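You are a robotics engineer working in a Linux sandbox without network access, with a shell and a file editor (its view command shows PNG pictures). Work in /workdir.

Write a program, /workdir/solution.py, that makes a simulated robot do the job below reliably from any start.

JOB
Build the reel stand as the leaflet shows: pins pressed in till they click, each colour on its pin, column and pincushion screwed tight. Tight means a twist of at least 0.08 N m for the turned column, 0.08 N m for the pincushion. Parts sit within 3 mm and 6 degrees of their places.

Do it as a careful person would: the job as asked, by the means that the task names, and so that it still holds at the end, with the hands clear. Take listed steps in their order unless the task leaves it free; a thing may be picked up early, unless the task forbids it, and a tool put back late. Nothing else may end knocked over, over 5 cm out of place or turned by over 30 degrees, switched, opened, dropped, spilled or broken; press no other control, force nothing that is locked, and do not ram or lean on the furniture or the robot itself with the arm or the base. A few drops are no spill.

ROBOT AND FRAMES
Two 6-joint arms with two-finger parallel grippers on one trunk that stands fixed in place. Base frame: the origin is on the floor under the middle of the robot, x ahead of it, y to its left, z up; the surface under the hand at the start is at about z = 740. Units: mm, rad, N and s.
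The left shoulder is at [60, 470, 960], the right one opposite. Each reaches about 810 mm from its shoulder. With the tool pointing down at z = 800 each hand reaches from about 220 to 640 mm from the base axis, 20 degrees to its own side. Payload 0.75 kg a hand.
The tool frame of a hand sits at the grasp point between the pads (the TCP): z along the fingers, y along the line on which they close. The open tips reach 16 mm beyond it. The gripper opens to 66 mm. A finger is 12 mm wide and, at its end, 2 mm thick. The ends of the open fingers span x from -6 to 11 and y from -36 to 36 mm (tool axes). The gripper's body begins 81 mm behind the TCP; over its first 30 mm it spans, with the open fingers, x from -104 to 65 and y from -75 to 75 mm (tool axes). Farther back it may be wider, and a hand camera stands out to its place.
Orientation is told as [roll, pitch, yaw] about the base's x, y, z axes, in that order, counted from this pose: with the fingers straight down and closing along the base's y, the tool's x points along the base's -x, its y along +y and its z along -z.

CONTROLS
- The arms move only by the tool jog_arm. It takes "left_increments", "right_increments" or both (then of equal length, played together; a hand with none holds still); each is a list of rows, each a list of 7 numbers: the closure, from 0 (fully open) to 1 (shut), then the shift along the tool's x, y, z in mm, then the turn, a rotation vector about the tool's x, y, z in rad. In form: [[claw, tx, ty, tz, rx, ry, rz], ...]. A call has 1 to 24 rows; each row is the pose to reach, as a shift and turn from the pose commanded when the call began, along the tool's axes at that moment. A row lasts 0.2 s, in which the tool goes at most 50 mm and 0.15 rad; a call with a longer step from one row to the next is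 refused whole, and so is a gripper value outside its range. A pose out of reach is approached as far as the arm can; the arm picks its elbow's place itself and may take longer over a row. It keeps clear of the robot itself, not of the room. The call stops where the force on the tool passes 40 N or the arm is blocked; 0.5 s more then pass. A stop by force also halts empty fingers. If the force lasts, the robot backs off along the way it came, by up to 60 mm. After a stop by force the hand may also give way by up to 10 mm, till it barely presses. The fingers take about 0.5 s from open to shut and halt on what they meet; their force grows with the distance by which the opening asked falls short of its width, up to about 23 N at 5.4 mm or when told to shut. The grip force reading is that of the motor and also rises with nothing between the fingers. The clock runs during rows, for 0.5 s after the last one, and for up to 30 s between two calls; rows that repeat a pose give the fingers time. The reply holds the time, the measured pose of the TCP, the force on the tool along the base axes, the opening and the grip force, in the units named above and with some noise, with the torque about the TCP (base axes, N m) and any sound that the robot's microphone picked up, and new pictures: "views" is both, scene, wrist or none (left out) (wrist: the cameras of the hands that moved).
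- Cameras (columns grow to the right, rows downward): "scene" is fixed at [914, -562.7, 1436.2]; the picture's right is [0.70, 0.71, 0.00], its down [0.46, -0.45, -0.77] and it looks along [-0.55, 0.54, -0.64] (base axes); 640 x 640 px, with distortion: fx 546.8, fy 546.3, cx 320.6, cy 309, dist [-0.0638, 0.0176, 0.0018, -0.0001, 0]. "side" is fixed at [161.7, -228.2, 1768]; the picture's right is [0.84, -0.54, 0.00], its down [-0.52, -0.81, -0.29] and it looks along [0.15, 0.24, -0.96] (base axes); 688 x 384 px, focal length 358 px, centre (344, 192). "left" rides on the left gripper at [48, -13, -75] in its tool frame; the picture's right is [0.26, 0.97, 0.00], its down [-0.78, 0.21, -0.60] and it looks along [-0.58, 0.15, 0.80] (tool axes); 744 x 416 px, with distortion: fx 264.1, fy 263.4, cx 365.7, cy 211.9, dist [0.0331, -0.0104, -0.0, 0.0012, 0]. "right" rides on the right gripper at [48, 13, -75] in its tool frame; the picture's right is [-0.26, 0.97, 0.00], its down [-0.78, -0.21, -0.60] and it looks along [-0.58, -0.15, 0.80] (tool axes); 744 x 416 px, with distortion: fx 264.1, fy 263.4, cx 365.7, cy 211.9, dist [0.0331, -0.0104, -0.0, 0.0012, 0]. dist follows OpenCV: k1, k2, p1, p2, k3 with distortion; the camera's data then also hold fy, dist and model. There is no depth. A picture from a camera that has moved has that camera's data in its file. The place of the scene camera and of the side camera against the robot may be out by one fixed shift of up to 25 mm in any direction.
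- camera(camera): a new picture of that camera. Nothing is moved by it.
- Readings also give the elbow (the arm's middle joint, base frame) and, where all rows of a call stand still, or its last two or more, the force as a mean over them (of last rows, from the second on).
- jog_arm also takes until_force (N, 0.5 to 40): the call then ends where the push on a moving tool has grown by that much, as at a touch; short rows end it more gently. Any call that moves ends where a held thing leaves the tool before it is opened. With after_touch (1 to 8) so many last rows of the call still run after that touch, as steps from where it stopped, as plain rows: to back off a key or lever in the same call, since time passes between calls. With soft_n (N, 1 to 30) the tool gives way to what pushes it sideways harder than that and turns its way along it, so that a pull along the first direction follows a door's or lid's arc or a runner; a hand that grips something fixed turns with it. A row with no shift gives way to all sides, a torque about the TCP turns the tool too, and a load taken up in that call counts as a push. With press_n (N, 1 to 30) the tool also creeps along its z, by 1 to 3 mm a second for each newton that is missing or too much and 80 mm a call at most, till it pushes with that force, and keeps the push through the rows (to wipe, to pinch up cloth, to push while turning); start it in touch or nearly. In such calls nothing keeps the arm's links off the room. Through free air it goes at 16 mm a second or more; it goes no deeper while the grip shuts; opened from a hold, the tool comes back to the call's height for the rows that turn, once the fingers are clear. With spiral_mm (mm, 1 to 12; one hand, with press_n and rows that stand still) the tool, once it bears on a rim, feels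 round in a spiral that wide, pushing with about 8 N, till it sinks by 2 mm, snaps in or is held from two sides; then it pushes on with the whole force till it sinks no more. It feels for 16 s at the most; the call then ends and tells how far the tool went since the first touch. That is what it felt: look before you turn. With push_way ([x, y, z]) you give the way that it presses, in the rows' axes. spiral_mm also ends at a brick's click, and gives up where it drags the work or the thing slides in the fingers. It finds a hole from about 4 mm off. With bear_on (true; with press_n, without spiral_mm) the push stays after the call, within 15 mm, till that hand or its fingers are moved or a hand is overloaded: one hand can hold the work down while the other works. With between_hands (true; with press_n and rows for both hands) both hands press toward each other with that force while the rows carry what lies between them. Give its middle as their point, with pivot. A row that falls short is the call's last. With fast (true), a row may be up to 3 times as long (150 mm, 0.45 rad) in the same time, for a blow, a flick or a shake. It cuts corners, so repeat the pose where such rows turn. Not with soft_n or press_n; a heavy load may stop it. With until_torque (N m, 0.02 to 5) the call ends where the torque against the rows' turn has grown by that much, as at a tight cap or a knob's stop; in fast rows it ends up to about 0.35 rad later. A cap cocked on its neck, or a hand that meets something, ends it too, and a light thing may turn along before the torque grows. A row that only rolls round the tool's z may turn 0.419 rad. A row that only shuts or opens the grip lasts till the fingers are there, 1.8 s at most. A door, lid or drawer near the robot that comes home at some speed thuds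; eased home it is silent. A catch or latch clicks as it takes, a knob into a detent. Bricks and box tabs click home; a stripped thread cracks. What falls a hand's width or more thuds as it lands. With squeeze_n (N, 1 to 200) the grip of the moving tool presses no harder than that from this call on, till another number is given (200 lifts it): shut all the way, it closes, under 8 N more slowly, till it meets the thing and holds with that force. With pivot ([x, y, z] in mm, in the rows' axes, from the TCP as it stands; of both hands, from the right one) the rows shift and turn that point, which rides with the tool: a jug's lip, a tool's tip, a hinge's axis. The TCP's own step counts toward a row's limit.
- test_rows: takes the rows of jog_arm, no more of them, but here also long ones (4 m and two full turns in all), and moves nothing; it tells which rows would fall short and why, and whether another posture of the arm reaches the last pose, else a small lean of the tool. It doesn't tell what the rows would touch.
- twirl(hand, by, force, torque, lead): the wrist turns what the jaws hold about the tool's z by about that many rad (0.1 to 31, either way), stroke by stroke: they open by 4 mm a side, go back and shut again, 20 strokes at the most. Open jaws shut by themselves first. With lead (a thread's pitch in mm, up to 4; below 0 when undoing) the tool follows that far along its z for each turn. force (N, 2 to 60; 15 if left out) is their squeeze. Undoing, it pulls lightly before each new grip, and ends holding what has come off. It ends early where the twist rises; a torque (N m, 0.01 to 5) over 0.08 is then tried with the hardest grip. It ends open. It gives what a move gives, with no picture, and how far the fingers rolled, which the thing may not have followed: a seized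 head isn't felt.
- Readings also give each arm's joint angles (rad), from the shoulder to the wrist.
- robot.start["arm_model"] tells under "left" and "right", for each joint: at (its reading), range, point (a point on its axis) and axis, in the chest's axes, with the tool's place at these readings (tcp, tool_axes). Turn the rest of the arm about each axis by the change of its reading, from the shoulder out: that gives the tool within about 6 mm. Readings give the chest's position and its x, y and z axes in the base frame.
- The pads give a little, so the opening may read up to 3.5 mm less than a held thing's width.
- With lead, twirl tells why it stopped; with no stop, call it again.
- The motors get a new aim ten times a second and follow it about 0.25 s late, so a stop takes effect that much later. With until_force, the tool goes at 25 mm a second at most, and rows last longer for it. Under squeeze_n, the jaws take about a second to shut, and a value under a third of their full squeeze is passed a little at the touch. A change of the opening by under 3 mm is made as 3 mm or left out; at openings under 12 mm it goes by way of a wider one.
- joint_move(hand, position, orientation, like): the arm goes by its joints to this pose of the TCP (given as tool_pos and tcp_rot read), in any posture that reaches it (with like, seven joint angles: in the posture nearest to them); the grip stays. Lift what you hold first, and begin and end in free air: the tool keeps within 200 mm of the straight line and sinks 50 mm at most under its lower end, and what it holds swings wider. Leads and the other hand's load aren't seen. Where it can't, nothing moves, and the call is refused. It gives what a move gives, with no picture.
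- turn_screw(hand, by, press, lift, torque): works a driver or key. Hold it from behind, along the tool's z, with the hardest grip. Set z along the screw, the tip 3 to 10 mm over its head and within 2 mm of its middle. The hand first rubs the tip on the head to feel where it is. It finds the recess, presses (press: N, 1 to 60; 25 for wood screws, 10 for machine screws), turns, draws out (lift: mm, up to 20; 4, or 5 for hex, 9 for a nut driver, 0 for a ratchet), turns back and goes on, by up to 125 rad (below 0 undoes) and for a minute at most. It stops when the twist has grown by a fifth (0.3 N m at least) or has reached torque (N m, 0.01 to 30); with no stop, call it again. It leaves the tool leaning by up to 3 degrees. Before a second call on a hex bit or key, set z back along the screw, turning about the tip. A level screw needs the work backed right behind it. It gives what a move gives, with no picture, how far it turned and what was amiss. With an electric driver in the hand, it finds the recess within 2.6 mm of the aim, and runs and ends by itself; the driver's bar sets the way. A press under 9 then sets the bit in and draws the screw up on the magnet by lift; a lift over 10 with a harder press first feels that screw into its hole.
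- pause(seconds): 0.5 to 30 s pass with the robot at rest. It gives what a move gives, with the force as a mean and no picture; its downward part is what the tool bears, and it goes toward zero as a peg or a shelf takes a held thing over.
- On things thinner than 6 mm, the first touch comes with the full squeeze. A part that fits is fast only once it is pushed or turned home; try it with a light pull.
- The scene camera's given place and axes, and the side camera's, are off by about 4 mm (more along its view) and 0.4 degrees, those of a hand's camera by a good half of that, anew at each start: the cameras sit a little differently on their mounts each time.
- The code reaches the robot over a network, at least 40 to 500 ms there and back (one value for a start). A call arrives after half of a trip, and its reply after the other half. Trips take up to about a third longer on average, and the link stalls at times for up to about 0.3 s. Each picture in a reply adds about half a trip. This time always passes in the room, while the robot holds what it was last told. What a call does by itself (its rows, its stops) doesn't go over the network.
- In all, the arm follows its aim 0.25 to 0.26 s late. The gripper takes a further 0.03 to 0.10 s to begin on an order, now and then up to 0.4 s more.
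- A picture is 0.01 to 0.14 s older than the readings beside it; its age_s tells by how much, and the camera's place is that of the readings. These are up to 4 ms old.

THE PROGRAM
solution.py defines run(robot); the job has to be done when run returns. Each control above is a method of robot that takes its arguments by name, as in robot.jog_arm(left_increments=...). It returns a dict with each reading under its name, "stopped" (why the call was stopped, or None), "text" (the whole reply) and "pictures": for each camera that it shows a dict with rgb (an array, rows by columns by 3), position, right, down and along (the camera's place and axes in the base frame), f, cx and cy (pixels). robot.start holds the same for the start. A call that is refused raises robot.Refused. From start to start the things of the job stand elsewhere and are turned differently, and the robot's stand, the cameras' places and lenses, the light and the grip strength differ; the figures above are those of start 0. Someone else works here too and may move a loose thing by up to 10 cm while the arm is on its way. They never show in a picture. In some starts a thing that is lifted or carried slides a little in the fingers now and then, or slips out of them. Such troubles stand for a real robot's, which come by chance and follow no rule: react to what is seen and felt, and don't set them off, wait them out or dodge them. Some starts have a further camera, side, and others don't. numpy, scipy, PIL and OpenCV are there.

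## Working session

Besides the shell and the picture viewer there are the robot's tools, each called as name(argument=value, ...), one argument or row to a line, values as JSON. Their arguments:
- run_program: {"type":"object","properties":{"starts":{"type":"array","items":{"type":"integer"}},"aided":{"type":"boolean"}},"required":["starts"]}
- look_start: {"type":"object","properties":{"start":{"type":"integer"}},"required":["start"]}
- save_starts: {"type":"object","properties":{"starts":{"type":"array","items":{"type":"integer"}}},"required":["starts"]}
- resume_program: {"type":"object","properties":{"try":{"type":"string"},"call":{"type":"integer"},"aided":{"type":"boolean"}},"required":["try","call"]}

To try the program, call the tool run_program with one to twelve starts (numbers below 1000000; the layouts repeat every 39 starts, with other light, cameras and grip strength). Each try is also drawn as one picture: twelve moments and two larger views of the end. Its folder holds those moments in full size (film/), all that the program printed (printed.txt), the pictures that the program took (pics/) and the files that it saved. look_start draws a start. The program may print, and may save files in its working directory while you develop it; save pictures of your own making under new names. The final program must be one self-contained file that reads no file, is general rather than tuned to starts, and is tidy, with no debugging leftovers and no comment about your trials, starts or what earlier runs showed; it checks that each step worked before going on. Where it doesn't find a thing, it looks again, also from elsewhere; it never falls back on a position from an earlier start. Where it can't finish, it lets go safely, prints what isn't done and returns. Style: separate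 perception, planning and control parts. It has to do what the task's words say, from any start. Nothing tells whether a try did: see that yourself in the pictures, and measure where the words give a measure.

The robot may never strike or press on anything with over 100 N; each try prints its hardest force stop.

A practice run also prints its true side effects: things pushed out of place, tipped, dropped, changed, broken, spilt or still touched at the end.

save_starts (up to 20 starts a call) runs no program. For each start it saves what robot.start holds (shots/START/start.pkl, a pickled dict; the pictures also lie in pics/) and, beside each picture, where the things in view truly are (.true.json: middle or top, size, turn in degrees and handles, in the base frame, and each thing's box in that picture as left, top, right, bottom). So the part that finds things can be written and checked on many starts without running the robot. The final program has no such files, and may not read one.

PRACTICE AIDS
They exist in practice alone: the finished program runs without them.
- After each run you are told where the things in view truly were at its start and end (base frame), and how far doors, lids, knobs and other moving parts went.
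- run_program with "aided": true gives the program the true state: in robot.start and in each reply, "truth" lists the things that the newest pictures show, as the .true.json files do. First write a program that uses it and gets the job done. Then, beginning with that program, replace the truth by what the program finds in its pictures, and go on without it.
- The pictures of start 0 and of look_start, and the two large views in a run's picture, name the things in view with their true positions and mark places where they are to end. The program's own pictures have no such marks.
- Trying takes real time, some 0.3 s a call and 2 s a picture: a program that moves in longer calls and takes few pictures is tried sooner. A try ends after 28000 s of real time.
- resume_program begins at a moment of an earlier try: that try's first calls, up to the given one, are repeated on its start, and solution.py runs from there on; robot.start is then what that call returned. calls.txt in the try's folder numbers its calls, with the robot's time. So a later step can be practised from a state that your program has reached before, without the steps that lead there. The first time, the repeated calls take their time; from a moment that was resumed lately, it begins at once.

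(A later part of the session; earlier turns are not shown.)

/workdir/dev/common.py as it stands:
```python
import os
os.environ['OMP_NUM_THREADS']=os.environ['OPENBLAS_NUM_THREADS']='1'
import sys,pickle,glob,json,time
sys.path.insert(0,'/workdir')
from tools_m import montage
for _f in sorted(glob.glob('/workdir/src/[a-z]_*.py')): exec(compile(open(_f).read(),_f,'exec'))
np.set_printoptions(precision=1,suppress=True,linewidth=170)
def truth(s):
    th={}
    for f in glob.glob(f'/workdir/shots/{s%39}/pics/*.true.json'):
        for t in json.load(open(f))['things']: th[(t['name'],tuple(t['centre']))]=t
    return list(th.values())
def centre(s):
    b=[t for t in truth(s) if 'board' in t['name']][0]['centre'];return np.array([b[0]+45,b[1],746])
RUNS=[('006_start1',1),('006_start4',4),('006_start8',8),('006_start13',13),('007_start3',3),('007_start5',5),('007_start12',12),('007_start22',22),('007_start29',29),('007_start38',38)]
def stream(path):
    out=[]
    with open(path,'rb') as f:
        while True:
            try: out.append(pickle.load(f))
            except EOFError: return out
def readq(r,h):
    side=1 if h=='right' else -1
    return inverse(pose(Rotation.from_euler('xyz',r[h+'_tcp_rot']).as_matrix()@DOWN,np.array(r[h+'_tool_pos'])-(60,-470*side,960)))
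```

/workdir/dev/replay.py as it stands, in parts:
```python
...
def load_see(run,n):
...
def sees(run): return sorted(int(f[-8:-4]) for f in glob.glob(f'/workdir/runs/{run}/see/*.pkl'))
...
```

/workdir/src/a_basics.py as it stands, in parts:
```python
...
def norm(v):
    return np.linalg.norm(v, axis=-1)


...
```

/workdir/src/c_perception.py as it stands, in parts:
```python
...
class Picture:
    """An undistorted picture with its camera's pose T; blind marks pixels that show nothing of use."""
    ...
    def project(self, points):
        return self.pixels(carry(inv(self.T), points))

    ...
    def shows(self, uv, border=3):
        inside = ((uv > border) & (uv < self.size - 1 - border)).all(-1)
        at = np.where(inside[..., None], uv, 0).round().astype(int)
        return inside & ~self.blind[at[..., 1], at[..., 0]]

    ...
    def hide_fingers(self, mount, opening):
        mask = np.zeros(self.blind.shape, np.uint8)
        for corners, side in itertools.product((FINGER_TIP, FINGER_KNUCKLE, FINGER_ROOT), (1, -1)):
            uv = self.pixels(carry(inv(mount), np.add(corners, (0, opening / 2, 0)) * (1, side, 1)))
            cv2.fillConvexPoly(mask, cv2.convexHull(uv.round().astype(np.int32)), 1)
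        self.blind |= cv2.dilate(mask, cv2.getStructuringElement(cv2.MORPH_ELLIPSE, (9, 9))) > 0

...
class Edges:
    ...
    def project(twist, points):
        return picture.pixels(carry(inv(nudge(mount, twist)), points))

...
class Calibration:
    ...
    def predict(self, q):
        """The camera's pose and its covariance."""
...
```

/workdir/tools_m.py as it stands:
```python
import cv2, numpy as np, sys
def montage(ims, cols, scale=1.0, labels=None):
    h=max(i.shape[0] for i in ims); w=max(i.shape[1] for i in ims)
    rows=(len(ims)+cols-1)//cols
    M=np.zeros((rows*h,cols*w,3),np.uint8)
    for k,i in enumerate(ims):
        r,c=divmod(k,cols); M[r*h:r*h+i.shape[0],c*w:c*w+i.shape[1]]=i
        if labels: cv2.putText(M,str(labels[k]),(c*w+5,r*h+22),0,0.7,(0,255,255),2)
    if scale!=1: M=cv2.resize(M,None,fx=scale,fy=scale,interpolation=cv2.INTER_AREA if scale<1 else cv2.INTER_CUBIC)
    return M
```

View /workdir/v/a.png

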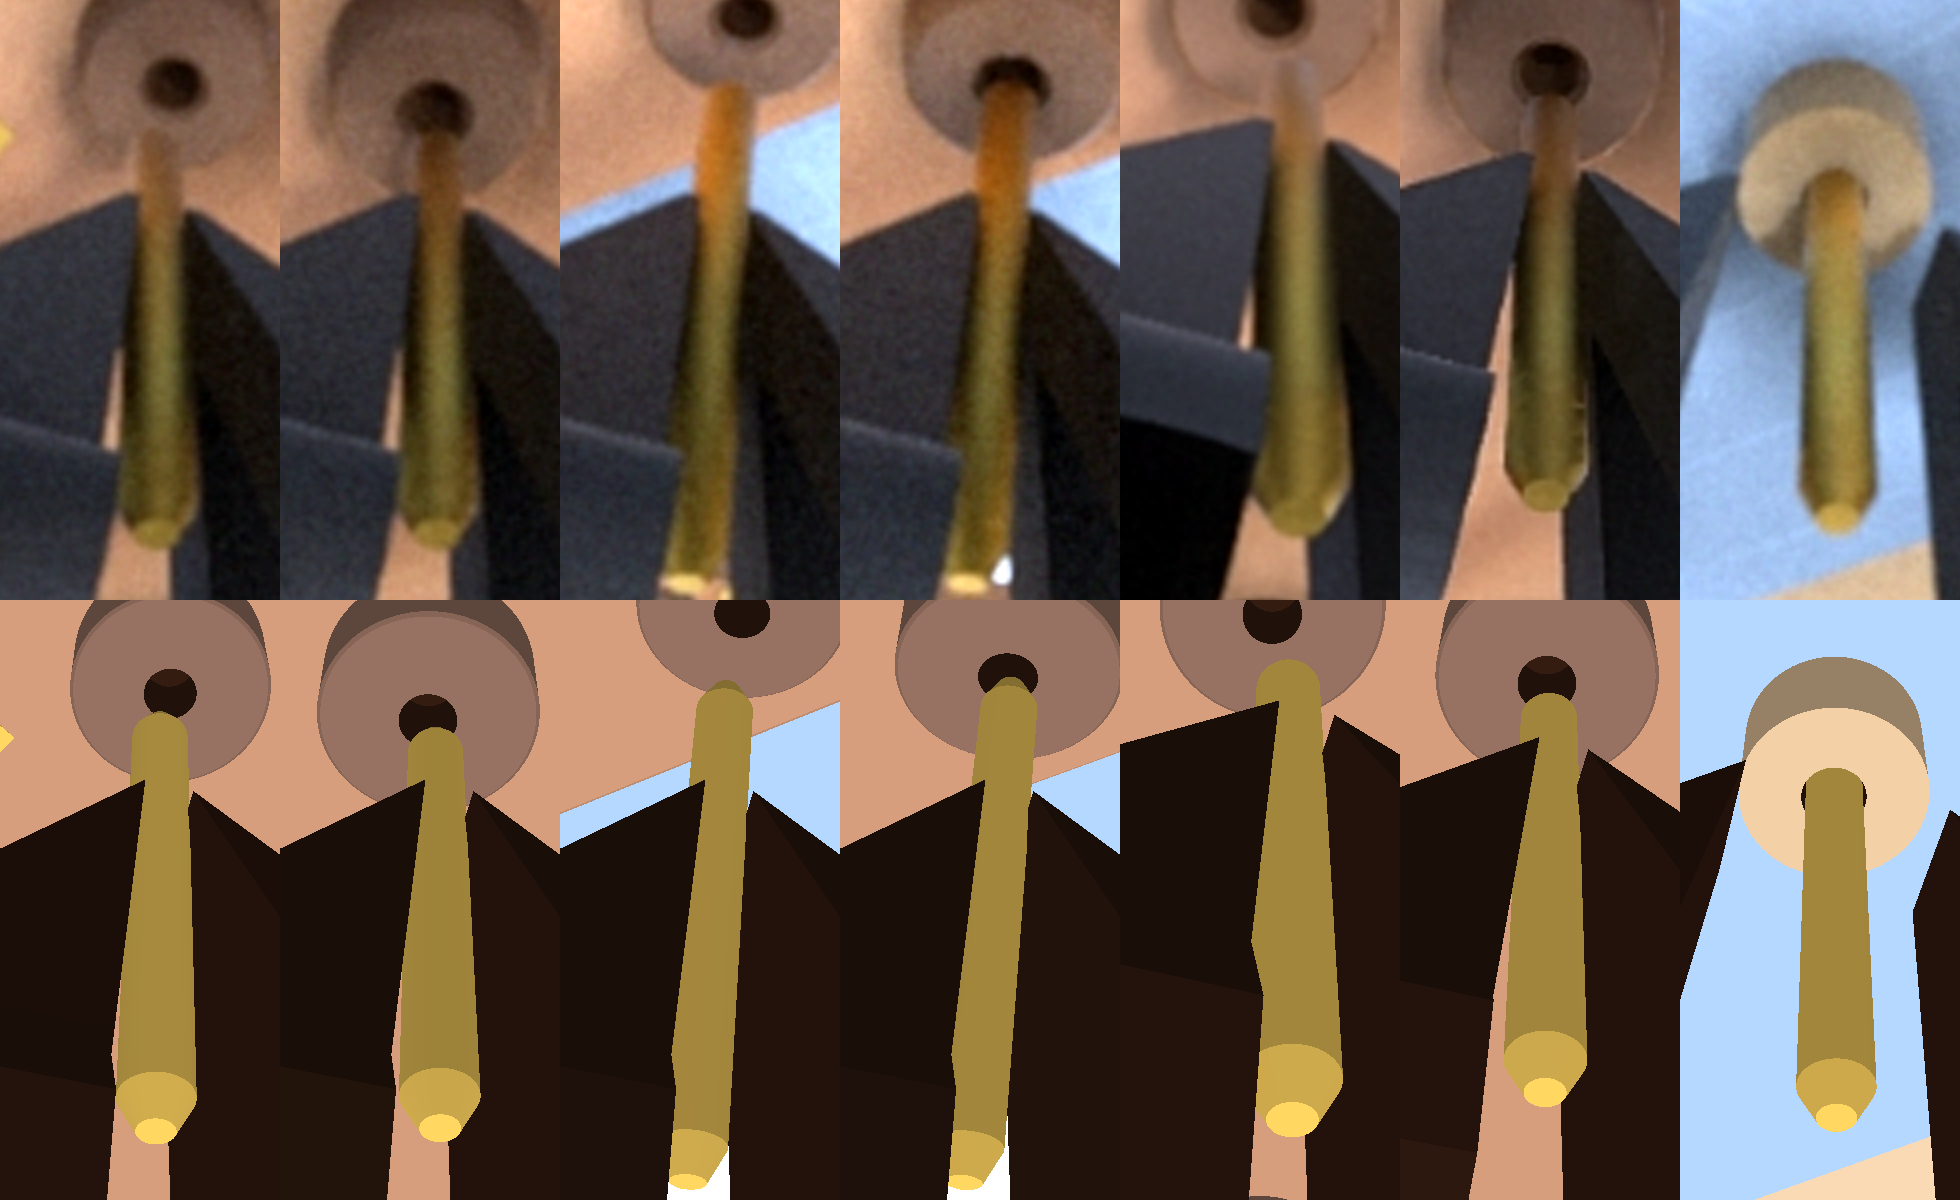

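```bash
cd /workdir; cat > dev/s2.py <<'E'
exec(open('/workdir/dev/replay.py').read())
out=[]
for run,at in (('013_start12',(432-443,128+40,3)),('013_start90',(392-443,73+40,3))):
    L=[]
    for n in sees(run):
        if n<43 or (n<49 and '12' in run[-2:]): continue
        sc,a,free=load_see(run,n); p=Picture(a.reply['pictures'][a.name]); p.hide_fingers(a.calibration.mount,a.opening); p.T=a.calibration.predict(a.q)[0]
        uv=p.project(np.array(at,float))
        if p.shows(uv,40): L.append((norm(p.eye-at),n,p,uv))
    for d,n,p,uv in sorted(L,key=lambda e:e[0])[:3]:
        u,v=uv.astype(int); im=cv2.getRectSubPix(p.rgb,(150,150),(float(u),float(v)))
        out.append(cv2.resize(np.clip(im*1.4,0,255).astype(np.uint8)[...,::-1],None,fx=4,fy=4,interpolation=cv2.INTER_CUBIC)); print(run,n,d)
while len(out)<6: out.append(out[0]*0)
cv2.imwrite('/workdir/v/a.png',np.vstack([np.hstack(out[:3]),np.hstack(out[3:6])]))
E
python dev/s2.py
```

```text
013_start12 60 139.89349416664302
013_start12 59 141.1959864240606
013_start12 58 179.45980763837295
013_start90 53 212.1699118059493
```

View /workdir/v/a.png

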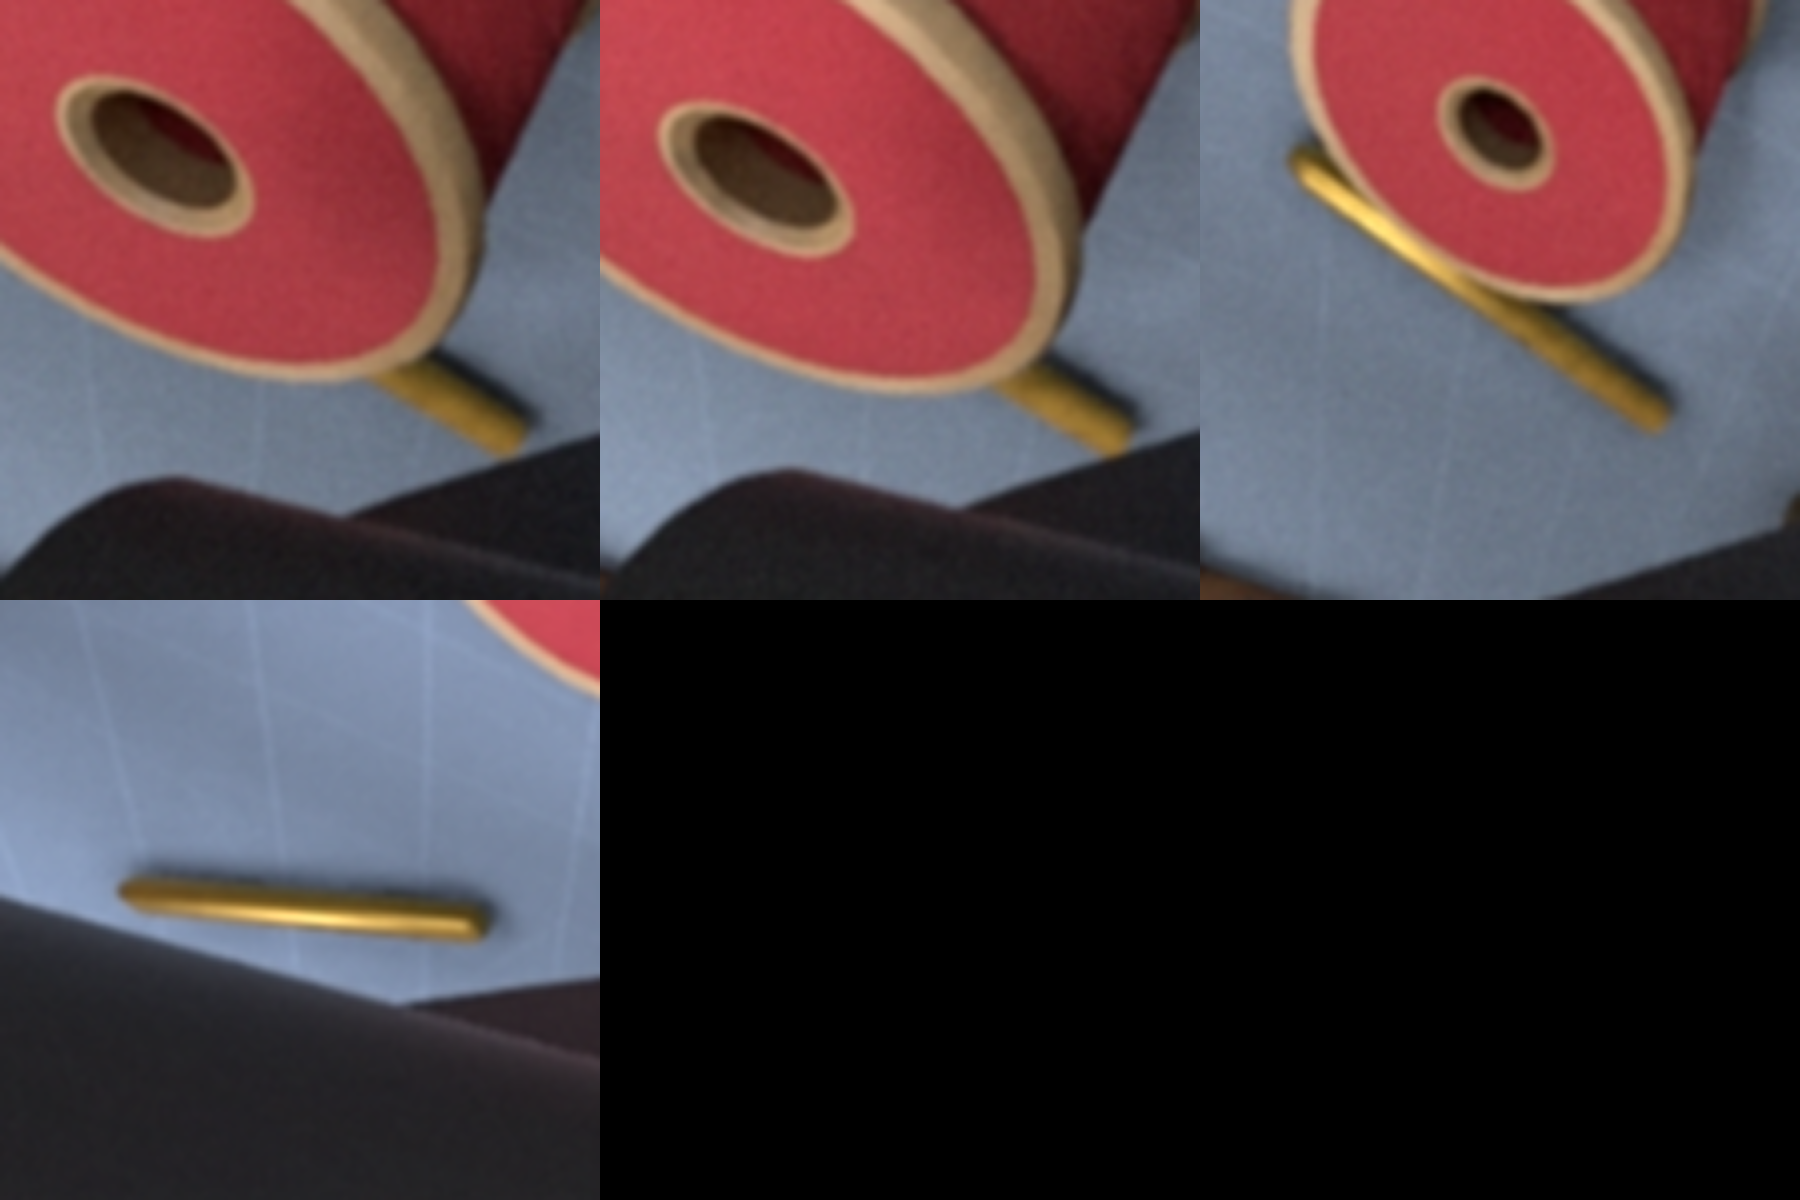

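```bash
cd /workdir; cat > dev/g6.py <<'E'
exec(open('/workdir/dev/common.py').read())
for run,ns,h in (('013_start12',list(range(21,26))+list(range(64,70))+[83,84,87],'left'),('013_start90',list(range(75,82)),'left'),('013_start129',list(range(19,26)),'right')):
    L={c[0]:c[3] for c in stream(f'/workdir/runs/{run}/calls.pkl')}
    for n in ns: print(run,n,L[n][h+'_tool_pos'],L[n][h+'_contact_force'],L[n].get('heard'))
print(L[25].keys())
E
python dev/g6.py; cat dev/q1.py
```

```text
013_start12 21 [399.9, 4.9, 805.8] [-2.3, 3.7, 1.2] None
013_start12 22 [399.9, 2.9, 806.4] [-2.2, 4.6, 2.0] None
013_start12 23 [400.7, 0.8, 807.2] [-0.3, 2.0, 0.2] None
013_start12 24 [400.9, 0.8, 806.4] [1.3, -2.3, 8.5] None
013_start12 25 [401.2, 0.4, 806.3] [0.8, -0.7, 10.3] None
013_start12 64 [491.1, 8.9, 813.3] [-0.1, 0.4, 1.7] None
013_start12 65 [489.4, 8.5, 808.8] [1.8, 0.2, 0.3] None
013_start12 66 [489.0, 8.6, 806.0] [0.1, 0.3, 1.6] None
013_start12 67 [489.1, 8.6, 802.3] [-1.5, 1.2, 1.9] None
013_start12 68 [489.1, 8.4, 799.2] [-0.2, -0.7, 1.7] None
013_start12 69 [489.5, 8.2, 799.0] [-1.6, 2.3, 4.9] None
013_start12 83 [489.6, 8.6, 839.7] [0.5, -0.3, 1.4] None
013_start12 84 [490.5, 6.9, 838.9] [1.0, -0.8, 5.0] None
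013_start12 87 [489.3, 8.7, 837.5] [-1.2, 1.4, 14.6] snap
013_start90 75 [486.8, 11.2, 809.4] [-3.9, 4.0, 0.7] None
013_start90 76 [490.8, 9.0, 812.5] [-0.9, 1.2, 1.6] None
013_start90 77 [488.8, 10.5, 812.9] [-1.1, 0.7, 1.4] None
013_start90 78 [489.4, 9.9, 807.6] [-3.2, 2.8, 2.9] None
013_start90 79 [489.7, 9.6, 804.3] [-0.9, 1.2, 1.1] None
013_start90 80 [489.9, 9.8, 800.7] [-1.6, 1.4, 0.9] None
013_start90 81 [490.4, 8.9, 799.4] [-4.7, 4.1, 3.7] None
013_start129 19 [446.6, -40.6, 835.4] [0.4, 0.9, 1.7] None
013_start129 20 [446.4, -40.4, 835.2] [0.8, 1.2, 1.4] None
013_start129 21 [447.6, -41.2, 837.0] [1.4, 1.4, 1.1] None
013_start129 22 [446.6, -42.5, 832.0] [-0.8, 0.5, 1.1] None
013_start129 23 [446.8, -42.5, 829.2] [-1.8, -1.5, 1.1] None
013_start129 24 [446.5, -42.1, 826.3] [0.0, 0.7, 2.8] None
013_start129 25 [446.7, -42.0, 826.3] [-2.7, -3.1, 6.3] None
dict_keys(['stopped', 'text', 'time', 'left_tool_pos', 'left_tcp_rot', 'left_contact_force', 'left_ft_torque', 'left_opening', 'left_grasp_force', 'left_joint angles', 'left_elbow', 'right_tool_pos', 'right_tcp_rot', 'right_contact_force', 'right_ft_torque', 'right_opening', 'right_grasp_force', 'right_joint angles', 'right_elbow', "right joints allow a turn about the tool's z of", 'chest position', 'chest axes', 'truth'])
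# planner on the true layouts
import sys,pickle,glob,json,time
exec(''.join(open(f'/workdir/src/{n}.py').read() for n in ('a_basics','b_models','c_perception','d_planning')))
np.set_printoptions(precision=2,suppress=True,linewidth=170)
def truth(s):
    th={}
    for f in glob.glob(f'/workdir/shots/{s%39}/pics/*.true.json'):
        for t in json.load(open(f))['things']: th[(t['name'],tuple(t['centre']))]=t
    return list(th.values())
class A: pass
def one(s):
    t0=time.time();T=truth(s)
    b=[t for t in T if 'board' in t['name']][0]['centre'];C=np.array([b[0]+45,b[1],746])
    arms=[]
    for n,side in(('L',-1),('R',1)):
        a=A();a.name=n;a.calibration=Calibration(shift(*(np.array([60,-470*side,960])-C)),side);arms.append(a)
        a.q=a.calibration.joints(shift(*(np.array([300,-420*side,1000])-C))@pose(DOWN))
    bodies=[make_board(),make_base()];col=make_column();col.T=shift(*COLUMN_STAND)
    pins=[make_pin('pin') for k in range(4)]
    for p,h in zip(pins,HOLDERS): p.T=shift(*h)
    L=iter(LARGE_REELS);S=iter(SMALL_REELS);parts={}
    for t in T:
        n=t['name']
        p=make_reel(next(L)) if 'large' in n else make_reel(next(S)) if 'small' in n else make_tier() if 'tier' in n else make_thimble() if 'thim' in n else make_cushion() if 'cush' in n else None
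        if p is None: continue
        R=rot(UP*np.radians(t['yaw']))@rot((0,np.radians(t['tilt']),0))
        p.T=pose(R,t['centre']-C-R@UP*p.height/2);parts[p.name]=p
    bodies+=[col]+pins+list(parts.values());out=f'{s} {C[:2]} '
    def do(p,goal,entry,relays=None):
        nonlocal out
        for k in range(4):
            pts=surface([b for b in bodies if b is not p])
            try: h=plan_hop(p,entry,goal,relays if relays is not None else free_spots(p,pts),arms,pts)
            except Trouble as e: out+=f' !!{p.name}';p.T=goal.T;return
            pit=np.degrees(np.arcsin(-h.put[2,0]))
            out+=f' {p.name[:3]}{h.arm.name}{pit:.0f}'+(f'({h.cost:.1f})' if h.cost>4 else '')+('>' if h.place is not goal else '')
            try:
                a=h.arm;a.q=plan_path(a,a.calibration.joints(h.pick@shift(z=-BACK_OFF)),opening_for(p),surface(bodies))[-1]
                a.q=a.calibration.joints(shift(z=entry+HEADROOM)@h.pick)
                plan_path(a,a.calibration.joints(shift(z=h.place.entry+HEADROOM)@h.put),p.grip_width,pts,envelope(p,inv(h.pick)@h.seen_at))
                a.q=a.calibration.joints(h.put@shift(z=-BACK_OFF))
            except Trouble as e: out+='!!path'
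            p.T=h.place.T;entry=h.place.entry
            if h.place is goal: return
    for k,(p,c) in enumerate(zip(pins,['blue','yellow','green','red'])):
        do(p,Place(shift(*socket_at(LARGE_REELS[c]),16),9),12,[Place(shift(*h),12) for h in HOLDERS[:k]]+[Place(shift(*socket_at(LARGE_REELS[c]),19),6) for c in ['blue','yellow','green','red'][k+1:]])
    do(col,Place(shift(z=BASE_TOP),13,True),0)
    for c in ['blue','green','yellow','red']:
        if c+' reel' in parts: do(parts[c+' reel'],Place(shift(*socket_at(LARGE_REELS[c]),BOSS_TOP),48),0)
    z=BASE_TOP+SHOULDER_OF_COLUMN
    if 'upper tier' in parts: do(parts['upper tier'],Place(shift(z=z),47),0)
    if 'thimble' in parts: do(parts['thimble'],Place(shift(*peg_at(THIMBLE_CORNER),z+TIER_TOP),12.4),0)
    for c in ['orange','purple','pink']:
        if c+' reel' in parts: do(parts[c+' reel'],Place(shift(*peg_at(SMALL_REELS[c]),z+TIER_TOP),20.5),0)
    if 'pincushion' in parts: do(parts['pincushion'],Place(shift(z=z+HUB_TOP),9.5,True),0)
    return out+f' {time.time()-t0:.0f}s'
if __name__=='__main__':
    from multiprocessing import Pool
    with Pool(2) as p:
        for o in p.imap(one,[int(a) for a in sys.argv[1:]] or range(39)): print(o,flush=True)
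```

```bash
cd /workdir; ls; ls src dev runs; wc -l src/*.py dev/*.py; cat build.sh
```

```text
build.sh
dev
pics
runs
shots
solution.py
src
start0
tools_m.py
v
dev:
ba.pkl
ba.py
c1.py
common.py
data.py
e1.py
e2.py
f1.py
f2.py
f3.py
f4.py
f5.py
finger.pkl
fric.py
g1.py
g2.py
g3.py
g4.py
g5.py
g6.py
geo.py
hook.py
k1.py
kerr.pkl
kerr.py
kerr2.pkl
kerr2.py
lf.py
lib0.py
lib1.py
mat.npy
p1.py
p2.py
q1.py
q2.py
r1.py
replay.py
s1.py
s2.py
t1.py
t2.py
ve.py
x1.py
x2.py
x3.py

runs:
003_start3
004_start0
005_start0
006_start1
006_start13
006_start4
006_start8
007_start12
007_start22
007_start29
007_start3
007_start38
007_start5
008_start1
008_start4
009_start1
009_start4
010_start0
010_start12
011_start12
012_start12
013_start12
013_start129
013_start51
013_start90
014_start12
014_start51
014_start90

src:
a_basics.py
b_models.py
c_perception.py
d_planning.py
e_control.py
f_job.py
    98 src/a_basics.py
   314 src/b_models.py
   547 src/c_perception.py
   210 src/d_planning.py
   132 src/e_control.py
   131 src/f_job.py
    92 dev/ba.py
    27 dev/c1.py
    24 dev/common.py
    24 dev/data.py
    15 dev/e1.py
    22 dev/e2.py
     8 dev/f1.py
    12 dev/f2.py
     9 dev/f3.py
    54 dev/f4.py
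    32 dev/f5.py
    14 dev/fric.py
    22 dev/g1.py
    11 dev/g2.py
     5 dev/g3.py
    10 dev/g4.py
    13 dev/g5.py
     5 dev/g6.py
    41 dev/geo.py
    80 dev/hook.py
    25 dev/k1.py
    18 dev/kerr.py
    45 dev/kerr2.py
    17 dev/lf.py
    34 dev/lib0.py
    59 dev/lib1.py
    29 dev/p1.py
    29 dev/p2.py
    60 dev/q1.py
     5 dev/q2.py
    38 dev/r1.py
    24 dev/replay.py
     7 dev/s1.py
    14 dev/s2.py
    13 dev/t1.py
    43 dev/t2.py
   208 dev/ve.py
    53 dev/x1.py
    26 dev/x2.py
    32 dev/x3.py
  2731 total
#!/bin/bash
# build.sh [dev files...]: joins the parts into solution.py
cd /workdir
python - "$@" <<'P'
import sys,glob
s='\n\n'.join(open(f).read() for f in sorted(glob.glob('src/[a-z]_*.py')))
for f in sys.argv[1:]: s+='\n\n'+open(f).read()
open('solution.py','w').write(s)
P
python -c "import ast;ast.parse(open('/workdir/solution.py').read())" && wc -l solution.py
```

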